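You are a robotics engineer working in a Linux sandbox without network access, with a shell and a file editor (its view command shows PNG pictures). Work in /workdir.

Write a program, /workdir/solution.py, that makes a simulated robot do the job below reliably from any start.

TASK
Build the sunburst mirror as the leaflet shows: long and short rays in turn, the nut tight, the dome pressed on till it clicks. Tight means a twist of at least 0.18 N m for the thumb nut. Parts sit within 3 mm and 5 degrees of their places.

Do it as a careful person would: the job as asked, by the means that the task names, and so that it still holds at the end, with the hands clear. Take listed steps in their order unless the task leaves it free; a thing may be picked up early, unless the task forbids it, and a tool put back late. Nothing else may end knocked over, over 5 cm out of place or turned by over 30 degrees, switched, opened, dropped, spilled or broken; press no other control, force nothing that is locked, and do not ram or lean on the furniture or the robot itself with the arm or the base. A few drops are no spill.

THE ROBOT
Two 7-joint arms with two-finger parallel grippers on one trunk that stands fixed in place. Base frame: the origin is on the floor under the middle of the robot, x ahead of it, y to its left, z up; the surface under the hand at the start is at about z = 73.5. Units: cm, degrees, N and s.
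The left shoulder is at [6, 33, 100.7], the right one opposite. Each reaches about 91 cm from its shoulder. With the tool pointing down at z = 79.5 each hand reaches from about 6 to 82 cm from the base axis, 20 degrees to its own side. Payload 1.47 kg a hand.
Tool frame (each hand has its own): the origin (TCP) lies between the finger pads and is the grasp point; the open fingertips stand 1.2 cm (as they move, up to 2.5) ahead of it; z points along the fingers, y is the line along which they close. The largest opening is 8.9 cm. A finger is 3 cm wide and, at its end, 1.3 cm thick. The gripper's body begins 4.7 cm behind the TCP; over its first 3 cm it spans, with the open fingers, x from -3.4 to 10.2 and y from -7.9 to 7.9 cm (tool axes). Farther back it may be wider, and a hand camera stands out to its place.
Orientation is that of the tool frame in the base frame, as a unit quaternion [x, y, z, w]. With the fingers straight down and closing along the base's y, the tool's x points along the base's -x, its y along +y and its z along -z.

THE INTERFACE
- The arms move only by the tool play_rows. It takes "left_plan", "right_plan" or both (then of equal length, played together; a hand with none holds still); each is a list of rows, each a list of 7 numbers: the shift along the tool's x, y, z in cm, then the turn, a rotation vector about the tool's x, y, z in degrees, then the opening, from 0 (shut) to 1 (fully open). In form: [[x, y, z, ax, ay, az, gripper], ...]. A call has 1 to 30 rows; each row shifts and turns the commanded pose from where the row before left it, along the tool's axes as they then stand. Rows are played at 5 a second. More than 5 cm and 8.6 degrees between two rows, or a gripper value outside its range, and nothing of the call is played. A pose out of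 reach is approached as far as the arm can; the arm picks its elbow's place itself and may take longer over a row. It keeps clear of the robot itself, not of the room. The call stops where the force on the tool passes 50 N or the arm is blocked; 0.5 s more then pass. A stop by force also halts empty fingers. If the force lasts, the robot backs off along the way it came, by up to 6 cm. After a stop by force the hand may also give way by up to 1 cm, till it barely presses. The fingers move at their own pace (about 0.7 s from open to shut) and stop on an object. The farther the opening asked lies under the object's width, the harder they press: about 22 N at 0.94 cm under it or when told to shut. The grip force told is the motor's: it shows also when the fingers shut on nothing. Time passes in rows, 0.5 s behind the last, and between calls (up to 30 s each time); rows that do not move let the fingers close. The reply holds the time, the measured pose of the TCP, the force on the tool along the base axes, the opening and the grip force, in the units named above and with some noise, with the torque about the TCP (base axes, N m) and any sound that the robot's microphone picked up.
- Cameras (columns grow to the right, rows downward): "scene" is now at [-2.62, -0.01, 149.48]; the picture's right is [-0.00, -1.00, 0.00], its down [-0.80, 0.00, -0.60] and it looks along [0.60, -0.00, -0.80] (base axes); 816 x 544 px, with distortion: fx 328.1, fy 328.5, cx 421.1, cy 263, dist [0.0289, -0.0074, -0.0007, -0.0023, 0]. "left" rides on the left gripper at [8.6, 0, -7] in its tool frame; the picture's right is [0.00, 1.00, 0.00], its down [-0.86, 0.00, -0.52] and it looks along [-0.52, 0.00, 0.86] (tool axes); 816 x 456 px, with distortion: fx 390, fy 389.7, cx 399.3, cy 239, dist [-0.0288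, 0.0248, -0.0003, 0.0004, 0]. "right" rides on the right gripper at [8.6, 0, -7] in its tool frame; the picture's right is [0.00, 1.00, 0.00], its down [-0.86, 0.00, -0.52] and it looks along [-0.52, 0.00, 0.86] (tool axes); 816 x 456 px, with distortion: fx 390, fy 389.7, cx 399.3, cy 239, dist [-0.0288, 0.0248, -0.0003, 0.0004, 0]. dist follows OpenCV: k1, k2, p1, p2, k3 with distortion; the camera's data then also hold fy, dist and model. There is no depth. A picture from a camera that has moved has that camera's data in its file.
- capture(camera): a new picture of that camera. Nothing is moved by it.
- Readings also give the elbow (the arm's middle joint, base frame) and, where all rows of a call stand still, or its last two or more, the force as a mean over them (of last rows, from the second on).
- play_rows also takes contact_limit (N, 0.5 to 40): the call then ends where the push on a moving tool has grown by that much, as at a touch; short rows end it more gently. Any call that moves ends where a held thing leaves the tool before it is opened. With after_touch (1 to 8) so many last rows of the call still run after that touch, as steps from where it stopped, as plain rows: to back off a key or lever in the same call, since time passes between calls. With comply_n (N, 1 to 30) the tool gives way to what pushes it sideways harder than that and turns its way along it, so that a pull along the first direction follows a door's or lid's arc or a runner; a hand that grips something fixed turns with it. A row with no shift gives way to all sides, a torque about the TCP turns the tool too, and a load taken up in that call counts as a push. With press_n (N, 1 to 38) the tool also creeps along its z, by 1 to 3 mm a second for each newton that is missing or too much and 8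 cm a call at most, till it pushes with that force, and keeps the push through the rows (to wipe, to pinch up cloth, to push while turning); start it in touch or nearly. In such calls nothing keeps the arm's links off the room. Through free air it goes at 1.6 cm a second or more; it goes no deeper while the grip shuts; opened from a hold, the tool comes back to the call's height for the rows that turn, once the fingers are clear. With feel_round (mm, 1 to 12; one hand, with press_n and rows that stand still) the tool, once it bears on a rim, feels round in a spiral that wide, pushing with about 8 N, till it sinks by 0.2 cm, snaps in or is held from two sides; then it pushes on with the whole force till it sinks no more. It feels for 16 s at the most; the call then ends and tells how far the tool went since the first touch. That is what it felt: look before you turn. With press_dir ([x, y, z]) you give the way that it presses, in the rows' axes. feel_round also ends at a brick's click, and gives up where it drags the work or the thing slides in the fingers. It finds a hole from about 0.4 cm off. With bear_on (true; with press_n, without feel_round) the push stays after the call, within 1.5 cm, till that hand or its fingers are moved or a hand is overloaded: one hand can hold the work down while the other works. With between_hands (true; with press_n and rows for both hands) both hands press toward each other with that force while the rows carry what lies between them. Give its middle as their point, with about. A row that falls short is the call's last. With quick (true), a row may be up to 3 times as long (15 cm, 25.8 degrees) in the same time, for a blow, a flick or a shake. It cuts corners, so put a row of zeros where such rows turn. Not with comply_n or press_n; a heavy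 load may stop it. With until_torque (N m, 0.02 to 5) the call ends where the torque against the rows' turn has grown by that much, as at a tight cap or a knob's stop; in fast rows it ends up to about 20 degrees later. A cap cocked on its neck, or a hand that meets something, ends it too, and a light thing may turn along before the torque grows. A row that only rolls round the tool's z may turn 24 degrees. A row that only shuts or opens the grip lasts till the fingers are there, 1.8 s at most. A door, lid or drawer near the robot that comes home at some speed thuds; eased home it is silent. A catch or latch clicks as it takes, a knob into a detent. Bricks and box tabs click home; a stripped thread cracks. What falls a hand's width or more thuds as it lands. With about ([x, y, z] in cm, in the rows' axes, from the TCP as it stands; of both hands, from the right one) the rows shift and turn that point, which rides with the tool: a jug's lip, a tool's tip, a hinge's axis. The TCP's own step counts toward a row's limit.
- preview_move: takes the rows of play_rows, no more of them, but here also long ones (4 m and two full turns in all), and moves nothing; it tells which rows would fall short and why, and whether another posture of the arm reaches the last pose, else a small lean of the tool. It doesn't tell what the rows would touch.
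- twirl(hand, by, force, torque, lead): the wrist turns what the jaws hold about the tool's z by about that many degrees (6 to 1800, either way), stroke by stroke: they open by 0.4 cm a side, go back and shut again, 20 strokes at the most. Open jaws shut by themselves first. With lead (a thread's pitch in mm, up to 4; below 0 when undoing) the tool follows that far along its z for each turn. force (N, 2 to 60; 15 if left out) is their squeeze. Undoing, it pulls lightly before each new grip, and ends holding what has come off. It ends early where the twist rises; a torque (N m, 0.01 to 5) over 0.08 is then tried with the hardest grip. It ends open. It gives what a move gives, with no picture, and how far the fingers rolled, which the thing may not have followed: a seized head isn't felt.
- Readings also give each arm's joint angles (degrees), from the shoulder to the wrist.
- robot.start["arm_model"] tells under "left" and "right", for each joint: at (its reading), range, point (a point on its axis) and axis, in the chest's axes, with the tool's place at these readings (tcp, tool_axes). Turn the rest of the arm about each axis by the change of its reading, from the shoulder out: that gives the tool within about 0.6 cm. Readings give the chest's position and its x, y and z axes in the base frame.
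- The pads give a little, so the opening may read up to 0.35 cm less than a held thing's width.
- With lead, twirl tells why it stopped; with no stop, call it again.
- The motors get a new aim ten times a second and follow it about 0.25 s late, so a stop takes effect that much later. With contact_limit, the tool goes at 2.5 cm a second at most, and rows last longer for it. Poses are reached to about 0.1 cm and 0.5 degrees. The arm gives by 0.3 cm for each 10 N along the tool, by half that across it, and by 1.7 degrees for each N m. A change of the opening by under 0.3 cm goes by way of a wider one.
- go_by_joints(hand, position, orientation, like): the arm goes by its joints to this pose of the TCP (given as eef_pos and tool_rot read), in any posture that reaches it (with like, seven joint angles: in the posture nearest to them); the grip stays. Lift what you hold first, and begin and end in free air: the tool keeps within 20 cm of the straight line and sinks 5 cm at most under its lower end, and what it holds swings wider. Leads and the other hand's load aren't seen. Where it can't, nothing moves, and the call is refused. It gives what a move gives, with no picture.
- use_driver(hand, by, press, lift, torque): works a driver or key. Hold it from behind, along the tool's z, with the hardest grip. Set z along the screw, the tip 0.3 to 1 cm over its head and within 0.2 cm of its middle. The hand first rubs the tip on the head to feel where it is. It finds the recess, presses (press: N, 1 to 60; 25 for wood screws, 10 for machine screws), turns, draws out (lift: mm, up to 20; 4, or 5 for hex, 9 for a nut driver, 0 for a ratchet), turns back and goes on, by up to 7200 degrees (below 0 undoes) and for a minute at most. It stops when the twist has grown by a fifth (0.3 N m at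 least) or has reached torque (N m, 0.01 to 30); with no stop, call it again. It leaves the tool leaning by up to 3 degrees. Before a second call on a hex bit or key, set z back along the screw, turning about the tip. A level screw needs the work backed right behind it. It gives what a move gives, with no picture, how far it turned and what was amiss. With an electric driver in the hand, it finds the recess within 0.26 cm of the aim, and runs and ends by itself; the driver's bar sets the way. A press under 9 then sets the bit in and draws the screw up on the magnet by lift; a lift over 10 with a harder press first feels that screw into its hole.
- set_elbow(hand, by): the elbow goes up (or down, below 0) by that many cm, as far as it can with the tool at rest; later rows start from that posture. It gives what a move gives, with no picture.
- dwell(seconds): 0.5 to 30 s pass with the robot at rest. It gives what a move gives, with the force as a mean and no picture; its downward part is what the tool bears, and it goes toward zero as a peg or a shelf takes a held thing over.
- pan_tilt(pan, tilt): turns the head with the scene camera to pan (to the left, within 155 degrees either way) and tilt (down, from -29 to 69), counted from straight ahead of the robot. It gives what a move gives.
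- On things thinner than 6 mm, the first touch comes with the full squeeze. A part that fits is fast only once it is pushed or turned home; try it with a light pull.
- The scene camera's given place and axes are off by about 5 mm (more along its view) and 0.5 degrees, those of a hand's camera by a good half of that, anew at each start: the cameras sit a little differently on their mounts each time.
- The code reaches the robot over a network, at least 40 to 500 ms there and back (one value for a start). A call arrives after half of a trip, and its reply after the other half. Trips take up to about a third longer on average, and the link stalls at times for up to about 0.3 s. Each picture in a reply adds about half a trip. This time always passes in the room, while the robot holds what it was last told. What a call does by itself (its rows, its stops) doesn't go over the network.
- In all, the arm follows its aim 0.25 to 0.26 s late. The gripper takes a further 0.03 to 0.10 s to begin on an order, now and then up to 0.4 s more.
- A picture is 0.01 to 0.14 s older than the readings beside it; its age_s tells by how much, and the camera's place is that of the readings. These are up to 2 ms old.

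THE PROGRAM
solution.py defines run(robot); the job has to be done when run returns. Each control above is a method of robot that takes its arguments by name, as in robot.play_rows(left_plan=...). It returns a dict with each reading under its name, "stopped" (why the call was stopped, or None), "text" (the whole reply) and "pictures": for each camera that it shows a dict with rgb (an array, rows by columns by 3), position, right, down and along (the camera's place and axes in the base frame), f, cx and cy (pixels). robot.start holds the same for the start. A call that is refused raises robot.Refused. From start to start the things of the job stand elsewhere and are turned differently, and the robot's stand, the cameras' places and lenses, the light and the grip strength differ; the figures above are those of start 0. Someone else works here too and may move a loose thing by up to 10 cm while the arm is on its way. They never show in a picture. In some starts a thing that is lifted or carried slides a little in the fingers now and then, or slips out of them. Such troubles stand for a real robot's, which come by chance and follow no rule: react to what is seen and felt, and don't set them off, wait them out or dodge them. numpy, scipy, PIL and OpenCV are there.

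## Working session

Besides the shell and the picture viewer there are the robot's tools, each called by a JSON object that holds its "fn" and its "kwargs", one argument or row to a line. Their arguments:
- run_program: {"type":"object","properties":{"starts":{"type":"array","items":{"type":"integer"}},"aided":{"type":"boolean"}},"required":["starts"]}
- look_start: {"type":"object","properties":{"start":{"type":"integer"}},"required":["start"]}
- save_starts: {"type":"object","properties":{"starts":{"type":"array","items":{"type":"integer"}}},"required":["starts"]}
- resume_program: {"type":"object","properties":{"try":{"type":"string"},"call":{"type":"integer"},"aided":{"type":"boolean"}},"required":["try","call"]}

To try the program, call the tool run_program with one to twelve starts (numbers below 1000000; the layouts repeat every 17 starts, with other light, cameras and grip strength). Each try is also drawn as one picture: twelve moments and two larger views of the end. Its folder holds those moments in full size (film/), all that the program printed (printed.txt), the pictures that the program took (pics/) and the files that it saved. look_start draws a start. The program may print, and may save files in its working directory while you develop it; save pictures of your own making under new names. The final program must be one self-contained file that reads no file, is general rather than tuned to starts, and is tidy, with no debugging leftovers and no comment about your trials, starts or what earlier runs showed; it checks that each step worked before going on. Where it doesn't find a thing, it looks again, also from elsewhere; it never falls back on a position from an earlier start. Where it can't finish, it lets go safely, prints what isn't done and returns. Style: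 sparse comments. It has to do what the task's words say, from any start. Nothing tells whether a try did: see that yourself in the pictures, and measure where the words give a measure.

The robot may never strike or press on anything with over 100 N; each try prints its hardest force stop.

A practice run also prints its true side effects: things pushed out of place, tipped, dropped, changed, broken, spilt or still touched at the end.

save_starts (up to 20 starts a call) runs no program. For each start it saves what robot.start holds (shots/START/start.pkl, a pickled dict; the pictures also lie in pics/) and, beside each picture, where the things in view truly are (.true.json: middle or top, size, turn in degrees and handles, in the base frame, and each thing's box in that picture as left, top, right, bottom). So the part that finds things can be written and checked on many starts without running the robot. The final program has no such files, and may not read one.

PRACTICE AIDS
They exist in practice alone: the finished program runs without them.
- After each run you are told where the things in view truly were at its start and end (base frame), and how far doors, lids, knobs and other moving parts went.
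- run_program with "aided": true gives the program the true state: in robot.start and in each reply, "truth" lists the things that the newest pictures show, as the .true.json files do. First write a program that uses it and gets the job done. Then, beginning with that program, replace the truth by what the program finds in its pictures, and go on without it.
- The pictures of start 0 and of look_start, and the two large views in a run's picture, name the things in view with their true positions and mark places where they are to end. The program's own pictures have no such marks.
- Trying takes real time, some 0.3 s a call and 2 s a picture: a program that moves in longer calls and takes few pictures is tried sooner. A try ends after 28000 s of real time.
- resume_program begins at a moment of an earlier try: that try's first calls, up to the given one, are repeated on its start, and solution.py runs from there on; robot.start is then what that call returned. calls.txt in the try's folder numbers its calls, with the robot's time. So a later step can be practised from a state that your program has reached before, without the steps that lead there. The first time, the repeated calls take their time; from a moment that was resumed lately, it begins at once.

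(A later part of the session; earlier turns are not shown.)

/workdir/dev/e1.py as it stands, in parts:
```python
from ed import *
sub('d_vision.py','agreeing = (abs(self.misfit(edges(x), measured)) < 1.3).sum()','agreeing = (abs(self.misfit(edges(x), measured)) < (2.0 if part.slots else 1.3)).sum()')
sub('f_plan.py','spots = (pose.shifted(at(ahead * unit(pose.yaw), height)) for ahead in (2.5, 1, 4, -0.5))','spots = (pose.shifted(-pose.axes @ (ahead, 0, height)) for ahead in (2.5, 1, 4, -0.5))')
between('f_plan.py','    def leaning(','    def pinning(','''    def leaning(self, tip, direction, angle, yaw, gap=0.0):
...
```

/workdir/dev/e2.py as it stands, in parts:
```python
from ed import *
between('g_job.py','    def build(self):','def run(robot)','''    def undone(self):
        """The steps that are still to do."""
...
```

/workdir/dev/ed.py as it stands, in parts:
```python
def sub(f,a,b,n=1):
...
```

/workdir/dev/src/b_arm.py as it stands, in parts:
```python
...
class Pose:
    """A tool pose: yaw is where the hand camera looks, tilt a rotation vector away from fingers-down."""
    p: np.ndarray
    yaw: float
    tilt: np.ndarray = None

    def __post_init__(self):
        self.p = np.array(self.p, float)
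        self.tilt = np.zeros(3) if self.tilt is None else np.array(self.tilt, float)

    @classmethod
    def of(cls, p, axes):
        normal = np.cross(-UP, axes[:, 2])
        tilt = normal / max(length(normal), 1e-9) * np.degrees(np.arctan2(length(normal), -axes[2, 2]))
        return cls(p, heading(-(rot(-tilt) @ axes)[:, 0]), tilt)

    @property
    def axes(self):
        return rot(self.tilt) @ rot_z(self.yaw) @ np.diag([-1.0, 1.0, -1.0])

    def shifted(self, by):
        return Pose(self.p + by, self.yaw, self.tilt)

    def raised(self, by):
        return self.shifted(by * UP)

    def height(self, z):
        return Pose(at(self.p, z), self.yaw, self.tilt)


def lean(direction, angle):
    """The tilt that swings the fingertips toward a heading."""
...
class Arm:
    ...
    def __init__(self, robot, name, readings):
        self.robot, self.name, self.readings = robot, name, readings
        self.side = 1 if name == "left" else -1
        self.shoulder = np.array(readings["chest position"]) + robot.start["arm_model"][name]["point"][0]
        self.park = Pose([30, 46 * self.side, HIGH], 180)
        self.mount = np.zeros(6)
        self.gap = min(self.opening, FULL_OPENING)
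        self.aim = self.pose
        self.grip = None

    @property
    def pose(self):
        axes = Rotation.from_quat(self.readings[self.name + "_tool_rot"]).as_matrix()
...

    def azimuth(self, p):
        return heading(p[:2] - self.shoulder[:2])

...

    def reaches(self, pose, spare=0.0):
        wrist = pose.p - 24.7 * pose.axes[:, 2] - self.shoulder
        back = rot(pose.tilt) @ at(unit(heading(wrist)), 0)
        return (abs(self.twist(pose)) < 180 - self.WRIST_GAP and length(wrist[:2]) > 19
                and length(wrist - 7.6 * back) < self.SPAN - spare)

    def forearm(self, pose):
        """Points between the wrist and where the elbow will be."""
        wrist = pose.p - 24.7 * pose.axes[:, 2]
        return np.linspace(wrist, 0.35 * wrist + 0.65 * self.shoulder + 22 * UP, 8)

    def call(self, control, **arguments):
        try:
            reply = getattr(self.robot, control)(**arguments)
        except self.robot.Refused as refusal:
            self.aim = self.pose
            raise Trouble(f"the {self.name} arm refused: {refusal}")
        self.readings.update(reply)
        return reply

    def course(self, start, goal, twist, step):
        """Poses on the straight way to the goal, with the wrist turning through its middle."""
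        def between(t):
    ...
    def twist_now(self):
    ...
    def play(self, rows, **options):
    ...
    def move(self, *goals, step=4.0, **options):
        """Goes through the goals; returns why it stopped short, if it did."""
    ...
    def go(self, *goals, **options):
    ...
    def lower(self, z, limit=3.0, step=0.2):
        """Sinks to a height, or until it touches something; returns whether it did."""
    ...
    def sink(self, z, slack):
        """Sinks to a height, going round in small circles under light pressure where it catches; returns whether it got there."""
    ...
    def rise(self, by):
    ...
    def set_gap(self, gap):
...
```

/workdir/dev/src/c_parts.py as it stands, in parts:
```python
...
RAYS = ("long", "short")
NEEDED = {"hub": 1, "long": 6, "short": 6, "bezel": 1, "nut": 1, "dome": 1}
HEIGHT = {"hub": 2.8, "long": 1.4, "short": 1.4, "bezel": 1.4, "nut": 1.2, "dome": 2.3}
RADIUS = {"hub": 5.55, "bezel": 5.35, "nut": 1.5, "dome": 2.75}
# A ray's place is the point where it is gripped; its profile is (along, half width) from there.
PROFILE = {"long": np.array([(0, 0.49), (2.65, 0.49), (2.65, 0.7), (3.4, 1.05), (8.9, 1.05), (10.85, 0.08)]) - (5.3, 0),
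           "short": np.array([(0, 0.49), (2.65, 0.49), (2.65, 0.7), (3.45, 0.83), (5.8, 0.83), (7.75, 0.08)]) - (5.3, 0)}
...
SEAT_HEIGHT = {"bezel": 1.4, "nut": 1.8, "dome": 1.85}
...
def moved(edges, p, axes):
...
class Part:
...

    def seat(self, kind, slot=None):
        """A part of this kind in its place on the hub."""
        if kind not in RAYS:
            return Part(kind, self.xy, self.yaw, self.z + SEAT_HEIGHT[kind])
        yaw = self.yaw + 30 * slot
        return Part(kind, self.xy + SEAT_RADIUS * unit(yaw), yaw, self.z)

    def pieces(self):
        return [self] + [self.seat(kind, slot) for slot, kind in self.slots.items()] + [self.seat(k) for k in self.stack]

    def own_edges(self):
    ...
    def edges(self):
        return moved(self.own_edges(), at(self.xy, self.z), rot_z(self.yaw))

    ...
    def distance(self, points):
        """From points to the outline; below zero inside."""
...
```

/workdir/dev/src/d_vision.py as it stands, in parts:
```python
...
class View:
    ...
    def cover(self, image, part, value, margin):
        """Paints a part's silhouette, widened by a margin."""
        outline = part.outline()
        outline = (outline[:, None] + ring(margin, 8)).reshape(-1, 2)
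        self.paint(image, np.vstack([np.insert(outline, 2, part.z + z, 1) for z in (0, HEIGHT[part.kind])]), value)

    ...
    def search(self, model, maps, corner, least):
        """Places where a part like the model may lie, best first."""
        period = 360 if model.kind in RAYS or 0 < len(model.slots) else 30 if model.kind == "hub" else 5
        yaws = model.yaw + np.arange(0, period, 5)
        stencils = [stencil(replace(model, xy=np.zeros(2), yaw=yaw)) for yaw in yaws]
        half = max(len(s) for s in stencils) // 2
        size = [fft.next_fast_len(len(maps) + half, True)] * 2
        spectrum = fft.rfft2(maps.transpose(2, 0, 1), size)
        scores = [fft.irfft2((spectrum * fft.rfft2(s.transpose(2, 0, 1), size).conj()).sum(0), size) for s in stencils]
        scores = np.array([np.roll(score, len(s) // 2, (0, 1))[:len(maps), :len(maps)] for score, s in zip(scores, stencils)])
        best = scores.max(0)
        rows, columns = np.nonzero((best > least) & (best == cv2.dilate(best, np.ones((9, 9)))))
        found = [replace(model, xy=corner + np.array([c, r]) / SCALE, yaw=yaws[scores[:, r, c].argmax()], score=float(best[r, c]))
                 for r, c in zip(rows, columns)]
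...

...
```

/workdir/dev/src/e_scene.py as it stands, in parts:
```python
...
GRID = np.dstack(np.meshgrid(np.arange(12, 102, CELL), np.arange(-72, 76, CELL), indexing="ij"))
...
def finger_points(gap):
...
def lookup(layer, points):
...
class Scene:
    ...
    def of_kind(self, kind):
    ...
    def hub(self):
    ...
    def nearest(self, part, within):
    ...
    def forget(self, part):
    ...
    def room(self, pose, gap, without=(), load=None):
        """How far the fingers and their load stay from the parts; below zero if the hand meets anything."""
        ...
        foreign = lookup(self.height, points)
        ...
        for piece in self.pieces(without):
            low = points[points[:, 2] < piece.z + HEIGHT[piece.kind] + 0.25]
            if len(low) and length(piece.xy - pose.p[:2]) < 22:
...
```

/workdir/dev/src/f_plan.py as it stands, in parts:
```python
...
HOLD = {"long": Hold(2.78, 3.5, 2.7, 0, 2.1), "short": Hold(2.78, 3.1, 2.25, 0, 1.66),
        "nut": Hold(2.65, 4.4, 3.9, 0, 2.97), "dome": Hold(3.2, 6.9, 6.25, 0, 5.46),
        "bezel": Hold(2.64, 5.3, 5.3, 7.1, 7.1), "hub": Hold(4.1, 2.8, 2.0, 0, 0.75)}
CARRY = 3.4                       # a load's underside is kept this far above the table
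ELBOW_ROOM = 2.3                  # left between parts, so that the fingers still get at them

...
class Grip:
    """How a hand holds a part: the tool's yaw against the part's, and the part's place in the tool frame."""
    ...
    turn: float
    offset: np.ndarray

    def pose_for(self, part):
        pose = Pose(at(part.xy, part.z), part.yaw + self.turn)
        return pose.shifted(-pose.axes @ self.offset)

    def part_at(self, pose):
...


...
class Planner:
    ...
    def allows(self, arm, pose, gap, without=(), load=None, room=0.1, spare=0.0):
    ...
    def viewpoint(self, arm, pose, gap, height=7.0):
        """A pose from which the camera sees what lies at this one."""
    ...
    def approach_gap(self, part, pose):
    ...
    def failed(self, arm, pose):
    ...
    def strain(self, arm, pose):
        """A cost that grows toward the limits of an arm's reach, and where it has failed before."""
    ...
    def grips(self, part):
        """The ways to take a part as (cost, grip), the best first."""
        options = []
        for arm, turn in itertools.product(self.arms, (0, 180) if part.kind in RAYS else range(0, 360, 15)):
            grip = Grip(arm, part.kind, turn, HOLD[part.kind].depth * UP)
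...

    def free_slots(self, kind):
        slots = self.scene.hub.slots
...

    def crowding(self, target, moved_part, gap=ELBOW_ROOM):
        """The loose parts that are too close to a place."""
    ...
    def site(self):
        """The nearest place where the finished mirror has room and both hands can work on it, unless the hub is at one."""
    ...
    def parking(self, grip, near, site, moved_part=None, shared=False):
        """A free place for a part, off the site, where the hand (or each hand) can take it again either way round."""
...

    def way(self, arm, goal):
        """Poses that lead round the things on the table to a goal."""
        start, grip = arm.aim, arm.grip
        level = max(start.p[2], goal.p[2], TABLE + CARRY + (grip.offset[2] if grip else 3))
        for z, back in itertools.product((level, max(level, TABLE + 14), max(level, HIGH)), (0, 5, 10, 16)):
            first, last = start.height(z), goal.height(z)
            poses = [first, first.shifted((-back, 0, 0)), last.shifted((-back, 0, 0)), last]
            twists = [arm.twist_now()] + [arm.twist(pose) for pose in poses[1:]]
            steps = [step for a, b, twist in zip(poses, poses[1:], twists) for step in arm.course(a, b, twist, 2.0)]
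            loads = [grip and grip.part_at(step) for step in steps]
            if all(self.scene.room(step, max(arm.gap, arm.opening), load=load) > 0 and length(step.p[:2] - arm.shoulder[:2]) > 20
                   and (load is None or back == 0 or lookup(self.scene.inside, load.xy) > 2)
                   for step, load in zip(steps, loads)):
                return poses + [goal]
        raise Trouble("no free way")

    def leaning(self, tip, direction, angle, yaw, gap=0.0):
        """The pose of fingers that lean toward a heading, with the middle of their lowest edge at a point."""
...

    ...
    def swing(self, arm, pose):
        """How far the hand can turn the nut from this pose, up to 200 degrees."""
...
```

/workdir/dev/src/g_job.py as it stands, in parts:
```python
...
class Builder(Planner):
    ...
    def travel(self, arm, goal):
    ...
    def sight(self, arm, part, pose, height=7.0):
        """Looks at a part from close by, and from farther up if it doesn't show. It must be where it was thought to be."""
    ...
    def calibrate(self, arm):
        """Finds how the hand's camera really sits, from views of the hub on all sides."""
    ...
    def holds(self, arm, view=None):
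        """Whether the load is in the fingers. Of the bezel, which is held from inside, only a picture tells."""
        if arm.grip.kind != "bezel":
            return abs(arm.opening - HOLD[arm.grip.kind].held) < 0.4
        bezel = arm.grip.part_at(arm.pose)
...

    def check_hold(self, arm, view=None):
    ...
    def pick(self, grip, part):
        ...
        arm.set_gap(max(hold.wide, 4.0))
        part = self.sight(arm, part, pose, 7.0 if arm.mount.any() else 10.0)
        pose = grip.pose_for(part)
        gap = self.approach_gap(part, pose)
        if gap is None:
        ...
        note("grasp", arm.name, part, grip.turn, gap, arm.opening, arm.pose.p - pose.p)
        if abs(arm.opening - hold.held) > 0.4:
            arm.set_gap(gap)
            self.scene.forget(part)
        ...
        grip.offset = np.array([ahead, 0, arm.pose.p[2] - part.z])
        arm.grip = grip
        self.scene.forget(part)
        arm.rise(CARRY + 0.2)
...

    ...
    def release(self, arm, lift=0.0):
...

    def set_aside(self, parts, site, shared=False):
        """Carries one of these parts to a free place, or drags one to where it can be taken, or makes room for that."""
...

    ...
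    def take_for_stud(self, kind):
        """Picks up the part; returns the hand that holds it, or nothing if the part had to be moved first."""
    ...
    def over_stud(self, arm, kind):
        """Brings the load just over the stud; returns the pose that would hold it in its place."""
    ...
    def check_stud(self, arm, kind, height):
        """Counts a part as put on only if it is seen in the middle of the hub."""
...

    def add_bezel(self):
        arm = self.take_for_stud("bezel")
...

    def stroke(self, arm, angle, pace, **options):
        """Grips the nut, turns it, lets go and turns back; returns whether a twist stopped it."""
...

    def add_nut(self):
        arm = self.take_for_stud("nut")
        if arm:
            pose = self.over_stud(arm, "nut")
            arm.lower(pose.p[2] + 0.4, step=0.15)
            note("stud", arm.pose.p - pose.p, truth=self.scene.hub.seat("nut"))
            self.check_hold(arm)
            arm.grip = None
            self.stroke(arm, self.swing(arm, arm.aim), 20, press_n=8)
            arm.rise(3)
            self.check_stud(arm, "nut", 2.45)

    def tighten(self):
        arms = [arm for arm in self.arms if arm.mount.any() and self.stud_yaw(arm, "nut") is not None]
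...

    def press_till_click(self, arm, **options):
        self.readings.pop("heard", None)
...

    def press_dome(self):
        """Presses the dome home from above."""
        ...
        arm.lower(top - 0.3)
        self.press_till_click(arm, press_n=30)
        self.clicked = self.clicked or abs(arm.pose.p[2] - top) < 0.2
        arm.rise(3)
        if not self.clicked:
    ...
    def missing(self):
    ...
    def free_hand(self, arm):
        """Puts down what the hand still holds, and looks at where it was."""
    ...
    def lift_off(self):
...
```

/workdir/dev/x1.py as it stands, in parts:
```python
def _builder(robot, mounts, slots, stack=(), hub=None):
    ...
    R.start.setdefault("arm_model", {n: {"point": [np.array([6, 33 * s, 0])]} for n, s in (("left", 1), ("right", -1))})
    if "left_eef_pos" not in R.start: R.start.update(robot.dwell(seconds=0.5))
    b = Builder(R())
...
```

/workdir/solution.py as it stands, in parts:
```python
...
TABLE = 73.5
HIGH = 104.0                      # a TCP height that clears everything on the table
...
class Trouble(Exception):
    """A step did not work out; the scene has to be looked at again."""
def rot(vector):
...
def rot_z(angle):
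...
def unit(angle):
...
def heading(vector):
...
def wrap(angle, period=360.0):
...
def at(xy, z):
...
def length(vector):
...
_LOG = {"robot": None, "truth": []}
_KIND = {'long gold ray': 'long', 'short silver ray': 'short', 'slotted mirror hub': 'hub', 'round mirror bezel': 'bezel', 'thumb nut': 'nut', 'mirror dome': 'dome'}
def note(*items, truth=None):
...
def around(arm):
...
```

```bash
cd /workdir/dev && cp -r src src_v2 && cat > e3.py <<'EOF'
from ed import *
# hub yaw stays near the known one
between('d_vision.py','        period = 360 if model.kind in RAYS','        stencils =','''        span = 180 if model.kind in RAYS else 30 if model.stack else 15 if model.kind == "hub" else 0
        yaws = model.yaw + np.arange(-span, span + 1, 5)
''')
# sounds
sub('b_arm.py','''        self.readings.update(reply)
        return reply
''','''        self.readings.update(reply)
        self.sounds += str(reply.get("heard") or "")
        return reply
''')
sub('b_arm.py','''        self.grip = None

    @property''','''        self.grip = None
        self.sounds = ""

    @property''')
between('g_job.py','    def press_till_click(','    def press_dome(','''    def push(self, arm, **options):
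        arm.play([[0] * 7] * 3, **options)
        arm.aim = arm.pose
        note("dome", arm.sounds, arm.pose.p[2] - TABLE, self.readings["stopped"])

    def add_dome(self):
        arm = self.take_for_stud("dome")
        if arm:
            pose = self.over_stud(arm, "dome")
            arm.sounds = ""
            arm.lower(pose.p[2] - 0.1, step=0.15)
            note("stud", arm.pose.p - pose.p, truth=self.scene.hub.seat("dome"))
            self.check_hold(arm)
            for force in (12, 16, 20):
                self.push(arm, press_n=force, **{} if arm.heard_click else {"feel_round": 4})
                if arm.heard_click:
                    break
            self.clicked = arm.heard_click
            self.release(arm)
            arm.rise(3)
            self.check_stud(arm, "dome", SEAT_HEIGHT["dome"])

''')
sub('g_job.py','''        self.press_till_click(arm, press_n=30)
        self.clicked = self.clicked or abs(arm.pose.p[2] - top) < 0.2
''','''        self.push(arm, press_n=30)
        self.clicked = arm.heard_click or abs(arm.pose.p[2] - top) < 0.2
''')
sub('b_arm.py','''    def azimuth(self, p):''','''    @property
    def heard_click(self):
        return "snap" in self.sounds or "click" in self.sounds

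    def azimuth(self, p):''')
# nut goes over the stud before it is turned
between('g_job.py','    def add_nut(self):','    def tighten(self):','''    def add_nut(self):
        arm = self.take_for_stud("nut")
        if arm:
            self.onto_stud(arm, "nut", 0.72, 0.11)
            arm.grip = None
            self.stroke(arm, self.swing(arm, arm.aim), 20, press_n=8)
            arm.rise(3)
            self.check_stud(arm, "nut", 2.45)

''')
between('g_job.py','    def add_bezel(self):','    def stroke(','''    def onto_stud(self, arm, kind, above, slack):
        for _ in range(3):
            pose = self.over_stud(arm, kind)
            sunk = arm.sink(pose.p[2] + above, slack)
            note("stud", arm.pose.p - pose.p, truth=self.scene.hub.seat(kind))
            if sunk:
                return
        raise Trouble(f"the {kind} doesn't go onto the stud")

    def add_bezel(self):
        arm = self.take_for_stud("bezel")
        if arm:
            self.onto_stud(arm, "bezel", 0.0, 0.45)
            self.release(arm, 0.4)
            arm.rise(3)
            self.check_stud(arm, "bezel", SEAT_HEIGHT["bezel"])

''')
# ways stay within reach
between('f_plan.py','    def way(self, arm, goal):','    def leaning(','''    def way(self, arm, goal):
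        """Poses that lead round the things on the table to a goal."""
        start, grip = arm.aim, arm.grip
        low = TABLE + CARRY + (grip.offset[2] if grip else 3)
        for z, back in itertools.product((low, TABLE + 14, HIGH), (0, 5, 10, 16)):
            first, last = start.height(max(z, start.p[2], goal.p[2])), goal.height(max(z, goal.p[2], min(start.p[2], TABLE + 14)))
            poses = [first, first.shifted((-back, 0, 0)), last.shifted((-back, 0, 0)), last]
            twists = [arm.twist_now()] + [arm.twist(pose) for pose in poses[1:]]
            steps = [step for a, b, twist in zip(poses, poses[1:], twists) for step in arm.course(a, b, twist, 2.0)]
            loads = [grip and grip.part_at(step) for step in steps]
            if all(self.scene.room(step, max(arm.gap, arm.opening), load=load) > 0 and length(step.p[:2] - arm.shoulder[:2]) > 20
                   and arm.stretch(step) < arm.SPAN + 1 and (load is None or back == 0 or lookup(self.scene.inside, load.xy) > 2)
                   for step, load in zip(steps, loads)):
                return poses + [goal]
        raise Trouble("no free way")

''')
between('b_arm.py','    def reaches(self','    def forearm(','''    def wrist(self, pose):
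        return pose.p - 24.7 * pose.axes[:, 2]

    def stretch(self, pose):
        wrist = self.wrist(pose) - self.shoulder
        return length(wrist - 7.6 * rot(pose.tilt) @ at(unit(heading(wrist)), 0))

    def reaches(self, pose, spare=0.0):
        return (abs(self.twist(pose)) < 180 - self.WRIST_GAP and length((self.wrist(pose) - self.shoulder)[:2]) > 19
                and self.stretch(pose) < self.SPAN - spare)

''')
sub('b_arm.py','''        wrist = pose.p - 24.7 * pose.axes[:, 2]
        return np.linspace''','''        wrist = self.wrist(pose)
        return np.linspace''')

# ---- fallen parts
sub('c_parts.py','HEIGHT = {"hub": 2.8,','HEIGHT = {"hub": 1.4, "stud": 2.8,')
sub('c_parts.py','RADIUS = {"hub": 5.55,','RADIUS = {"hub": 5.55, "stud": 0.45,')
sub('c_parts.py','''    def seat(self, kind, slot=None):''','''    roll: int = 0                                  # of a fallen ray: quarter turns that took its top to its left
    tilt: tuple = (0, 0, 0)                        # of a fallen part: a rotation vector

    @property
    def fallen(self):
        return self.roll != 0 or self.z > TABLE + 0.3

    @property
    def height(self):
        return 2 * PROFILE[self.kind][:, 1].max() if self.roll % 2 else HEIGHT[self.kind]

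    @property
    def axes(self):
        return rot(self.tilt) @ rot_z(self.yaw) if any(self.tilt) else rot_z(self.yaw)

    def seat(self, kind, slot=None):''')
sub('c_parts.py','''stud

    roll''','''stud
    roll''')
sub('c_parts.py','''        return [self] + [self.seat(kind, slot) for slot, kind in self.slots.items()] + [self.seat(k) for k in self.stack]''',
'''        stud = [Part("stud", self.xy, z=self.z)] * (self.kind == "hub")
        return [self] + stud + [self.seat(kind, slot) for slot, kind in self.slots.items()] + [self.seat(k) for k in self.stack]''')
sub('c_parts.py','return moved(self.own_edges(), at(self.xy, self.z), rot_z(self.yaw))','return moved(self.own_edges(), at(self.xy, self.z), self.axes)')
sub('d_vision.py','for z in (0, HEIGHT[part.kind])]), value)','for z in (0, part.height)]), value)')
sub('e_scene.py','piece.z + HEIGHT[piece.kind] + 0.25]','piece.z + piece.height + length(piece.tilt) / 12 + 0.25]')
sub('f_plan.py','''    offset: np.ndarray

    def pose_for''','''    offset: np.ndarray
    opening: float = 0.0

    def pose_for''')
between('f_plan.py','''        for arm, turn in itertools.product(self.arms, (0, 180) if part.kind in RAYS''','    def free_slots(','''        turns = (0, 180) if part.kind in RAYS else range(0, 360, 15)
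        alongs = {"long": (0.5, -0.5, 1.5, 2.5), "short": (-0.7, 0.1)}.get(part.kind, (0,)) if part.fallen else (0,)
        lifts = (part.height - 0.85,) if part.roll % 2 else (0, 0.3, 0.6) if part.fallen else (0,)
        for arm, turn, along, lift in itertools.product(self.arms, turns, alongs, lifts):
            depth = HOLD[part.kind].depth + max(lift + along * part.axes[2, 0], TABLE - part.z)
            grip = Grip(arm, part.kind, turn, np.array([along * unit(turn)[0], 0, depth]))
            pose = grip.pose_for(part)
            gap = arm.reaches(pose) and self.failed(arm, pose) < 3 and self.approach_gap(part, pose)
            if gap and self.viewpoint(arm, pose, gap):
                options.append((self.strain(arm, pose) + lift + abs(along) / 4 - min(self.scene.room(pose, gap, [part]), 1), grip))
        return sorted(options, key=lambda option: option[0])

''')
sub('f_plan.py','''    def way(self, arm, goal):''','''    def tipping(self, grip, near, roll):
        """A free place and the leaning pose that lets a ray, held on its side, fall over onto its underside."""
        arm = grip.arm
        spots = GRID[::4, ::4][(self.scene.inside[::4, ::4] > 7) & (self.scene.from_things[::4, ::4] > 7)]
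        for xy in spots[np.argsort(np.linalg.norm(spots - near, axis=1))]:
            if min(piece.distance(xy) for piece in self.scene.pieces()) < 7 or not 42 < length(xy - arm.shoulder[:2]) < 66:
                continue
            for direction in arm.azimuth(xy) + np.array([0, -25, 25, -45, 45]):
                spot = Part(grip.kind, xy, direction - 90 * roll)
                upright = grip.pose_for(spot)
                pose = Pose(upright.p, upright.yaw, lean(direction, TIP_ANGLE))
                tips = finger_points(grip.opening) @ pose.axes.T
                pose = pose.shifted(at(-3 * unit(direction), TABLE - pose.p[2] - tips[:, 2].min()))
                if (not self.crowding(spot, None) and not self.failed(arm, pose) and self.allows(arm, upright, 4.0)
                        and all(self.allows(arm, pose.shifted(-back * pose.axes[:, 2]), 4.0, room=0.5) for back in (0, 2, 4))):
                    return spot, pose
        return None

    def way(self, arm, goal):''')
sub('f_plan.py','ELBOW_ROOM = 2.3 ','TIP_ANGLE = 50\nELBOW_ROOM = 2.3 ')
sub('g_job.py','return abs(arm.opening - HOLD[arm.grip.kind].held) < 0.4','return abs(arm.opening - arm.grip.opening) < 0.4')
sub('g_job.py','''        part = self.sight(arm, part, pose, 7.0 if arm.mount.any() else 10.0)
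        pose = grip.pose_for(part)
''','''        if part.fallen:
            self.travel(arm, pose.raised(4))
        else:
            part = self.sight(arm, part, pose, 7.0 if arm.mount.any() else 10.0)
        pose = grip.pose_for(part)
''')
sub('g_job.py','''        if abs(arm.opening - hold.held) > 0.4:
''','''        if not (1.2 if part.fallen and part.kind in RAYS else hold.held - 0.2) < arm.opening < hold.held + 0.4:
''')
sub('g_job.py','''        arm.grip = grip
        self.scene.forget(part)''','''        arm.grip, grip.opening = grip, arm.opening
        self.scene.forget(part)''')
sub('g_job.py','''    def set_aside(self''','''    def tip_over(self, arm, roll):
        """Lays a ray that is held on its side back on its underside."""
        plan = self.tipping(arm.grip, arm.pose.p[:2], roll)
        if plan is None:
            raise Trouble("no room to turn the ray over")
        spot, pose = plan
        self.failures.append((arm.name, pose))
        self.travel(arm, pose.raised(CARRY + 1))
        self.check_hold(arm)
        arm.lower(pose.p[2] - 0.2, 2.0)
        note("tip", spot, arm.pose.p - pose.p, self.readings[arm.name + "_ft_force"], truth=spot)
        arm.go(arm.aim.raised(0.35), step=1.0)
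        arm.set_gap(arm.grip.opening + 0.7)
        arm.grip = None
        arm.go(arm.aim.shifted(-4 * pose.axes[:, 2]), step=0.5)
        arm.rise(4)
        self.failures.pop()
        return spot

    def set_aside(self''')
EOF
python3 e3.py && cat > x3.py <<'EOF'


import pickle
def _run(robot):
    b = Builder(robot); b.lift_off()
    rng = np.random.default_rng(int(abs(robot.start["left_eef_pos"][0] * 1000)) + 1)
    want = int(rng.integers(0, 6))
    for _ in range(30):
        try:
            if b.current and b.current.grip: b.free_hand(b.current)
            if b.scene.hub and len(b.scene.hub.slots) >= want and b.scene.hub.slots.__len__() + (b.site() is None) > 0: break
            b.step()
        except Trouble as e:
            note("TROUBLE", e); b.free_hand(b.current)
    for a in b.arms:
        if not a.mount.any(): b.calibrate(a)
    sc, cases, spoiled = b.scene, [], []
    def from_truth(t):
        k = _KIND[t["name"]]; back = (PROFILE[k][0, 0] + PROFILE[k][-1, 0]) / 2 if k in RAYS else 0
        roll = (1 if 50 < t["tilt"] < 130 else 2 if t["tilt"] >= 130 else 0) if k in RAYS else 0
        p = Part(k, np.array(t["centre"][:2]) - back * unit(t["yaw"]), t["yaw"], roll=roll, score=1.5)
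        p.z = max(t["centre"][2] - p.height / 2, TABLE); return p
    def views(arm, kind, xy, tag):
        arm.move(arm.aim.height(max(arm.aim.p[2], TABLE + 9))); arm.set_gap(1.0)
        calls, truth = [], {}
        for twist in (-120, -60, 0, 60, 120):
            yaw = arm.azimuth(xy) + 180 + twist
            spots = (Pose(at(xy + 1.5 * unit(yaw) - back * unit(arm.azimuth(xy)), TABLE + 16), yaw) for back in (0, 5, 10))
            spot = next((s for s in spots if b.allows(arm, s, 1.0)), None)
            if spot:
                b.travel(arm, spot); robot.capture(camera=arm.name); calls.append(_LOG["calls"])
                truth.update({(t["name"], tuple(t["centre"])): t for t in _LOG["truth"] if t["name"] in _KIND})
        known = [replace(p, view=None) for p in sc.parts]
        mine = [t for t in truth.values() if _KIND[t["name"]] == kind]
        t = max(mine, key=lambda t: min([length(p.xy - from_truth(t).xy) + abs(wrap(p.yaw - t["yaw"])) / 10 for p in sc.pieces() if p.kind == kind] + [99]))
        cases.append(dict(tag=tag, kind=kind, xy=xy, calls=calls, mount=arm.mount, known=[vars(p) for p in known], truth=list(truth.values()), mine=t))
        pickle.dump(cases, open("cases.pkl", "wb"))
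        note("CASE", len(cases) - 1, tag, kind, t["centre"], "tilt", t["tilt"], t["foot_top_z"], np.array(t["centre"][:2]) - xy)
        for u in truth.values():
            q = from_truth(u); old = sc.nearest(q, 2)
            if old and u is not t and q.kind != "hub" and not old.fallen: old.xy, old.yaw = q.xy, q.yaw
        p = from_truth(t); sc.parts.append(p); return p
    kinds = ["long", "short", "long", "short", "nut", "long", "short", "long", "short", "dome", "long", "short", "bezel", "long", "short"]
    for kind in kinds:
        if b.readings["clock"] > 1500: break
        try:
            parts = [p for p in sc.of_kind(kind) if not p.fallen and b.grips(p)]
            if not parts: continue
            part = min(parts, key=lambda p: length(p.xy - sc.hub.xy) + 10 * rng.random())
            grip = b.grips(part)[0][1]; arm = grip.arm
            b.pick(grip, part)
            others = [p for p in sc.parts if p.kind != "hub" and 34 < length(p.xy - arm.shoulder[:2]) < 58 and lookup(sc.from_tall, p.xy) > 16 and lookup(sc.inside, p.xy) > 10]
            target = sc.hub.xy + rng.uniform(0, 8) * unit(rng.uniform(0, 360)) if rng.random() < 0.65 or not others else others[rng.integers(len(others))].xy + rng.uniform(-1.5, 1.5, 2)
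            pose = Pose(at(target, TABLE + grip.offset[2] + rng.uniform(3.6, 5.5)), arm.azimuth(target) + 180 + rng.uniform(-110, 110))
            speed, d = rng.choice([0.2, 1.0, 2.5, 3.5]), at(unit(heading(target - arm.pose.p[:2]) + rng.uniform(-40, 40)), 0)
            if not all(b.allows(arm, pose.shifted(s * speed * d), 4.0) for s in (-2.5, 1.5)): speed = 0.2
            b.travel(arm, pose.shifted(-2.5 * speed * d))
            step = (arm.aim.axes.T @ d * speed).tolist(); wide = 3.0 if kind == "bezel" else HOLD[kind].wide + 1
            arm.grip = None
            arm.play([step + [0, 0, 0, arm.gap]] * 2 + [step + [0, 0, 0, wide]] * 2 + [[0] * 6 + [wide]] * 3); arm.aim = arm.pose; arm.gap = wide
            p = views(arm, kind, arm.pose.p[:2].copy(), f"drop{speed}")
            for _ in range(3):
                if not p.fallen or (p.roll == 2 and p.z < TABLE + 0.2): break
                options = b.grips(p)
                if not options: note("NOGRIP", p); break
                grip = options[0][1]; arm = grip.arm
                flat = p.z < TABLE + 0.15
                b.pick(grip, p)
                if flat and arm.opening < 1.55:
                    spot = b.tip_over(arm, 1); tag = "tipped"
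                else:
                    spot = b.parking(grip, p.xy, sc.hub.xy); pose = grip.pose_for(spot); tag = "put"
                    b.travel(arm, pose.raised(CARRY + 1)); arm.lower(pose.p[2] - 0.5, step=0.3); b.release(arm, 0.4 * (kind == "bezel")); arm.rise(4)
                p = views(arm, kind, spot.xy, tag)
        except Trouble as e:
            note("TROUBLE", e, around(b.current))
            arm = b.current
            if arm.grip and b.holds(arm): b.free_hand(arm)
            else:
                arm.grip = None; arm.move(arm.aim.height(max(arm.aim.p[2], TABLE + 9)))
                if kind in b.missing():
                    try: views(arm, kind, arm.pose.p[:2].copy(), "trouble")
                    except Trouble: pass
EOF
sh build.sh && cat x3.py >> ../solution.py && cd .. && python3 -m py_compile solution.py && cd dev && timeout 300 python3 t_plan.py 3 10 | cut -c1-200
```

```text
Traceback (most recent call last):
  File "/workdir/tmp/sol.py", line 150, in call
    reply = getattr(self.robot, control)(**arguments)
            ~~~~~~~^^^^^^^^^^^^^^^^^^^^^
AttributeError: 'FakeRobot' object has no attribute 'play_rows'

During handling of the above exception, another exception occurred:

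Traceback (most recent call last):
  File "/workdir/dev/t_plan.py", line 46, in <module>
    for n in map(int,sys.argv[1:]): dry(n)
                                    ~~~^^^
  File "/workdir/dev/t_plan.py", line 42, in dry
    if b.step(): break
       ~~~~~~^^
  File "/workdir/tmp/sol.py", line 1582, in step
    self.press_dome()
    ~~~~~~~~~~~~~~~^^
  File "/workdir/tmp/sol.py", line 1537, in press_dome
    arm, hub = self.use(self.current), self.scene.hub
               ~~~~~~~~^^^^^^^^^^^^^^
  File "/workdir/tmp/sol.py", line 1064, in use
    self.park(arm)
    ~~~~~~~~~^^^^^
  File "/workdir/tmp/sol.py", line 1057, in park
    arm.move(arm.aim.height(max(HIGH, arm.aim.p[2])), arm.park)
    ~~~~~~~~^^^^^^^^^^^^^^^^^^^^^^^^^^^^^^^^^^^^^^^^^^^^^^^^^^^
  File "/workdir/tmp/sol.py", line 203, in move
    return self.follow(poses, **options)
           ~~~~~~~~~~~^^^^^^^^^^^^^^^^^^
  File "/workdir/tmp/sol.py", line 195, in follow
    return self.play(rows, **options)
           ~~~~~~~~~^^^^^^^^^^^^^^^^^
  File "/workdir/tmp/sol.py", line 182, in play
    reply = self.call("play_rows", **{self.name + "_plan": rows[first:first + 30]}, **options)
  File "/workdir/tmp/sol.py", line 151, in call
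    except self.robot.Refused as refusal:
           ^^^^^^^^^^^^^^^^^^
AttributeError: 'FakeRobot' object has no attribute 'Refused'
```

```bash
cd /workdir; ls; ls dev dev/src; wc -l dev/src/*; cat dev/build.sh; cat dev/x3.py; cat dev/t_plan.py
```

```text
__pycache__
dev
pics
runs
shots
solution.py
start0
tmp
dev:
build.sh
e1.py
e2.py
e3.py
e4.py
e5.py
e6.py
e7.py
e8.py
e9.py
ed.py
geo.py
idx.py
lib0.py
note.py
off.py
s1.py
src
src_v1
src_v2
t_bz.py
t_circ.py
t_col.py
t_det.py
t_det2.py
t_det3.py
t_gauge.py
t_gauge2.py
t_h2.py
t_h3.py
t_hover.py
t_hub.py
t_ins.py
t_ov.py
t_plan.py
t_prof.py
t_scene.py
t_scene2.py
truth.py
view.py
vis0.py
x1.py
x2.py
x3.py

dev/src:
a_base.py
b_arm.py
c_parts.py
d_vision.py
e_scene.py
f_plan.py
g_job.py
   54 dev/src/a_base.py
  199 dev/src/b_arm.py
  129 dev/src/c_parts.py
  229 dev/src/d_vision.py
  145 dev/src/e_scene.py
  276 dev/src/f_plan.py
  600 dev/src/g_job.py
 1632 total
cd /workdir && cat dev/src/*.py dev/note.py > solution.py && python3 -m py_compile solution.py


import pickle
def _run(robot):
    b = Builder(robot); b.lift_off()
    rng = np.random.default_rng(int(abs(robot.start["left_eef_pos"][0] * 1000)) + 1)
    want = int(rng.integers(0, 6))
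    for _ in range(30):
        try:
            if b.current and b.current.grip: b.free_hand(b.current)
            if b.scene.hub and len(b.scene.hub.slots) >= want and b.scene.hub.slots.__len__() + (b.site() is None) > 0: break
            b.step()
        except Trouble as e:
            note("TROUBLE", e); b.free_hand(b.current)
    for a in b.arms:
        if not a.mount.any(): b.calibrate(a)
    sc, cases, spoiled = b.scene, [], []
    def from_truth(t):
        k = _KIND[t["name"]]; back = (PROFILE[k][0, 0] + PROFILE[k][-1, 0]) / 2 if k in RAYS else 0
        roll = (1 if 50 < t["tilt"] < 130 else 2 if t["tilt"] >= 130 else 0) if k in RAYS else 0
        p = Part(k, np.array(t["centre"][:2]) - back * unit(t["yaw"]), t["yaw"], roll=roll, score=1.5)
        p.z = max(t["centre"][2] - p.height / 2, TABLE); return p
    def views(arm, kind, xy, tag):
        arm.move(arm.aim.height(max(arm.aim.p[2], TABLE + 9))); arm.set_gap(1.0)
        calls, truth = [], {}
        for twist in (-120, -60, 0, 60, 120):
            yaw = arm.azimuth(xy) + 180 + twist
            spots = (Pose(at(xy + 1.5 * unit(yaw) - back * unit(arm.azimuth(xy)), TABLE + 16), yaw) for back in (0, 5, 10))
            spot = next((s for s in spots if b.allows(arm, s, 1.0)), None)
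            if spot:
                b.travel(arm, spot); robot.capture(camera=arm.name); calls.append(_LOG["calls"])
                truth.update({(t["name"], tuple(t["centre"])): t for t in _LOG["truth"] if t["name"] in _KIND})
        known = [replace(p, view=None) for p in sc.parts]
        mine = [t for t in truth.values() if _KIND[t["name"]] == kind]
        t = max(mine, key=lambda t: min([length(p.xy - from_truth(t).xy) + abs(wrap(p.yaw - t["yaw"])) / 10 for p in sc.pieces() if p.kind == kind] + [99]))
        cases.append(dict(tag=tag, kind=kind, xy=xy, calls=calls, mount=arm.mount, known=[vars(p) for p in known], truth=list(truth.values()), mine=t))
        pickle.dump(cases, open("cases.pkl", "wb"))
        note("CASE", len(cases) - 1, tag, kind, t["centre"], "tilt", t["tilt"], t["foot_top_z"], np.array(t["centre"][:2]) - xy)
        for u in truth.values():
            q = from_truth(u); old = sc.nearest(q, 2)
            if old and u is not t and q.kind != "hub" and not old.fallen: old.xy, old.yaw = q.xy, q.yaw
        p = from_truth(t); sc.parts.append(p); return p
    kinds = ["long", "short", "long", "short", "nut", "long", "short", "long", "short", "dome", "long", "short", "bezel", "long", "short"]
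    for kind in kinds:
        if b.readings["clock"] > 1500: break
        try:
            parts = [p for p in sc.of_kind(kind) if not p.fallen and b.grips(p)]
            if not parts: continue
            part = min(parts, key=lambda p: length(p.xy - sc.hub.xy) + 10 * rng.random())
            grip = b.grips(part)[0][1]; arm = grip.arm
            b.pick(grip, part)
            others = [p for p in sc.parts if p.kind != "hub" and 34 < length(p.xy - arm.shoulder[:2]) < 58 and lookup(sc.from_tall, p.xy) > 16 and lookup(sc.inside, p.xy) > 10]
            target = sc.hub.xy + rng.uniform(0, 8) * unit(rng.uniform(0, 360)) if rng.random() < 0.65 or not others else others[rng.integers(len(others))].xy + rng.uniform(-1.5, 1.5, 2)
            pose = Pose(at(target, TABLE + grip.offset[2] + rng.uniform(3.6, 5.5)), arm.azimuth(target) + 180 + rng.uniform(-110, 110))
            speed, d = rng.choice([0.2, 1.0, 2.5, 3.5]), at(unit(heading(target - arm.pose.p[:2]) + rng.uniform(-40, 40)), 0)
            if not all(b.allows(arm, pose.shifted(s * speed * d), 4.0) for s in (-2.5, 1.5)): speed = 0.2
            b.travel(arm, pose.shifted(-2.5 * speed * d))
            step = (arm.aim.axes.T @ d * speed).tolist(); wide = 3.0 if kind == "bezel" else HOLD[kind].wide + 1
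            arm.grip = None
            arm.play([step + [0, 0, 0, arm.gap]] * 2 + [step + [0, 0, 0, wide]] * 2 + [[0] * 6 + [wide]] * 3); arm.aim = arm.pose; arm.gap = wide
            p = views(arm, kind, arm.pose.p[:2].copy(), f"drop{speed}")
            for _ in range(3):
                if not p.fallen or (p.roll == 2 and p.z < TABLE + 0.2): break
                options = b.grips(p)
                if not options: note("NOGRIP", p); break
                grip = options[0][1]; arm = grip.arm
                flat = p.z < TABLE + 0.15
                b.pick(grip, p)
                if flat and arm.opening < 1.55:
                    spot = b.tip_over(arm, 1); tag = "tipped"
                else:
                    spot = b.parking(grip, p.xy, sc.hub.xy); pose = grip.pose_for(spot); tag = "put"
                    b.travel(arm, pose.raised(CARRY + 1)); arm.lower(pose.p[2] - 0.5, step=0.3); b.release(arm, 0.4 * (kind == "bezel")); arm.rise(4)
                p = views(arm, kind, spot.xy, tag)
        except Trouble as e:
            note("TROUBLE", e, around(b.current))
            arm = b.current
            if arm.grip and b.holds(arm): b.free_hand(arm)
            else:
                arm.grip = None; arm.move(arm.aim.height(max(arm.aim.p[2], TABLE + 9)))
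                if kind in b.missing():
                    try: views(arm, kind, arm.pose.p[:2].copy(), "trouble")
                    except Trouble: pass
from t_scene import *
import sol
sol.note=lambda *a,**k:None
class FakeRobot:
    def __init__(s,n): s.start=pickle.load(open(f'../shots/{n}/start.pkl','rb'))
def dry(n):
    b=Builder(FakeRobot(n)); sc=b.scene=pickle.load(open(f'../tmp/scene{n}.pkl','rb')); sc.measure_heights()
    log=[]; 
    for a in b.arms: a.aim=a.park; a.mount=np.ones(6); a.twist_now=lambda a=a:a.twist(a.aim)
    def way(arm,goal):
        w=b.way(arm,goal); arm.aim=goal
        if arm.grip and w[0].p[2]>TABLE+11: log.append(f'(high {w[0].p[2]-TABLE:.0f})')
    def pick(grip,part):
        arm=grip.arm; b.current=arm; b.other(arm).aim=b.other(arm).park; arm.gap=4; b.readings[arm.name+'_opening']=4
        way(arm,b.viewpoint(arm,grip.pose_for(part),4)); sc.forget(part); arm.grip=grip; arm.aim=grip.pose_for(part).raised(3.6)
    def put(arm,spot):
        way(arm,b.viewpoint(arm,arm.grip.pose_for(spot),4,5)); arm.grip=None; log.append(f'put-{spot.kind}')
        sc.set_hub(spot) if spot.kind=='hub' else sc.parts.append(spot)
    def drag(part):
        p=b.dragging(part)
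        if p: log.append(f'DRAG-{part.kind}{np.round(part.xy)}{np.round(p[1])}{p[0].arm.name[0]}{length(p[0].pose.tilt):.0f}c{p[0].cost}'); part.xy=part.xy+p[1]
        return bool(p)
    def add_ray(kind):
        plan=b.insertion(kind,b.current)
        if plan is None: return Builder.add_ray(b,kind)
        ray,grip,slot=plan; pick(grip,ray); pose=grip.pose_for(sc.hub.seat(kind,slot))
        way(grip.arm,b.viewpoint(grip.arm,Pose(at(sc.hub.xy,pose.p[2]),pose.yaw),2.7,5.5)); way(grip.arm,pose.raised(CARRY))
        grip.arm.grip=None; sc.hub.slots[slot]=kind; log.append(grip.arm.name[0].upper() if grip.turn==0 else grip.arm.name[0])
    def stud(kind):
        def f():
            arm=b.take_for_stud(kind)
            if arm:
                way(arm,b.viewpoint(arm,Pose(at(sc.hub.xy,TABLE+2.7),b.stud_yaw(arm,kind)),4,6.5)); arm.grip=None; sc.hub.stack.append(kind); log.append(kind+arm.name[0])
        return f
    def tighten():
        p=b.pinning(b.current,b.other(b.current)); b.tight=True; log.append(f'pin {b.other(b.current).twist(p[0]):.0f}/{length(p[0].tilt):.0f}' if p else 'NOPIN')
    b.pick,b.put,b.drag,b.add_ray,b.add_bezel,b.add_nut,b.add_dome,b.tighten=pick,put,drag,add_ray,stud('bezel'),stud('nut'),stud('dome'),tighten
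    if n==1: sc.parts.append(Part('long',np.array([66.02,1.78]),-170)); sc.height[(abs(GRID[...,0]-66)<8)&(abs(GRID[...,1]-2)<8)]=0; sc.from_things=distance_from(sc.height>0)
    t0=time.time(); h0=sc.hub.xy
    try:
        for i in range(32):
            if b.step(): break
    except Trouble as e: log.append('TROUBLE '+str(e))
    print(n,f'{time.time()-t0:.0f}s',h0,sc.hub.xy,' '.join(log),flush=True)
    im=mapimg(sc); cv2.imwrite(f'../tmp/end{n}.png',im)
for n in map(int,sys.argv[1:]): dry(n)
```

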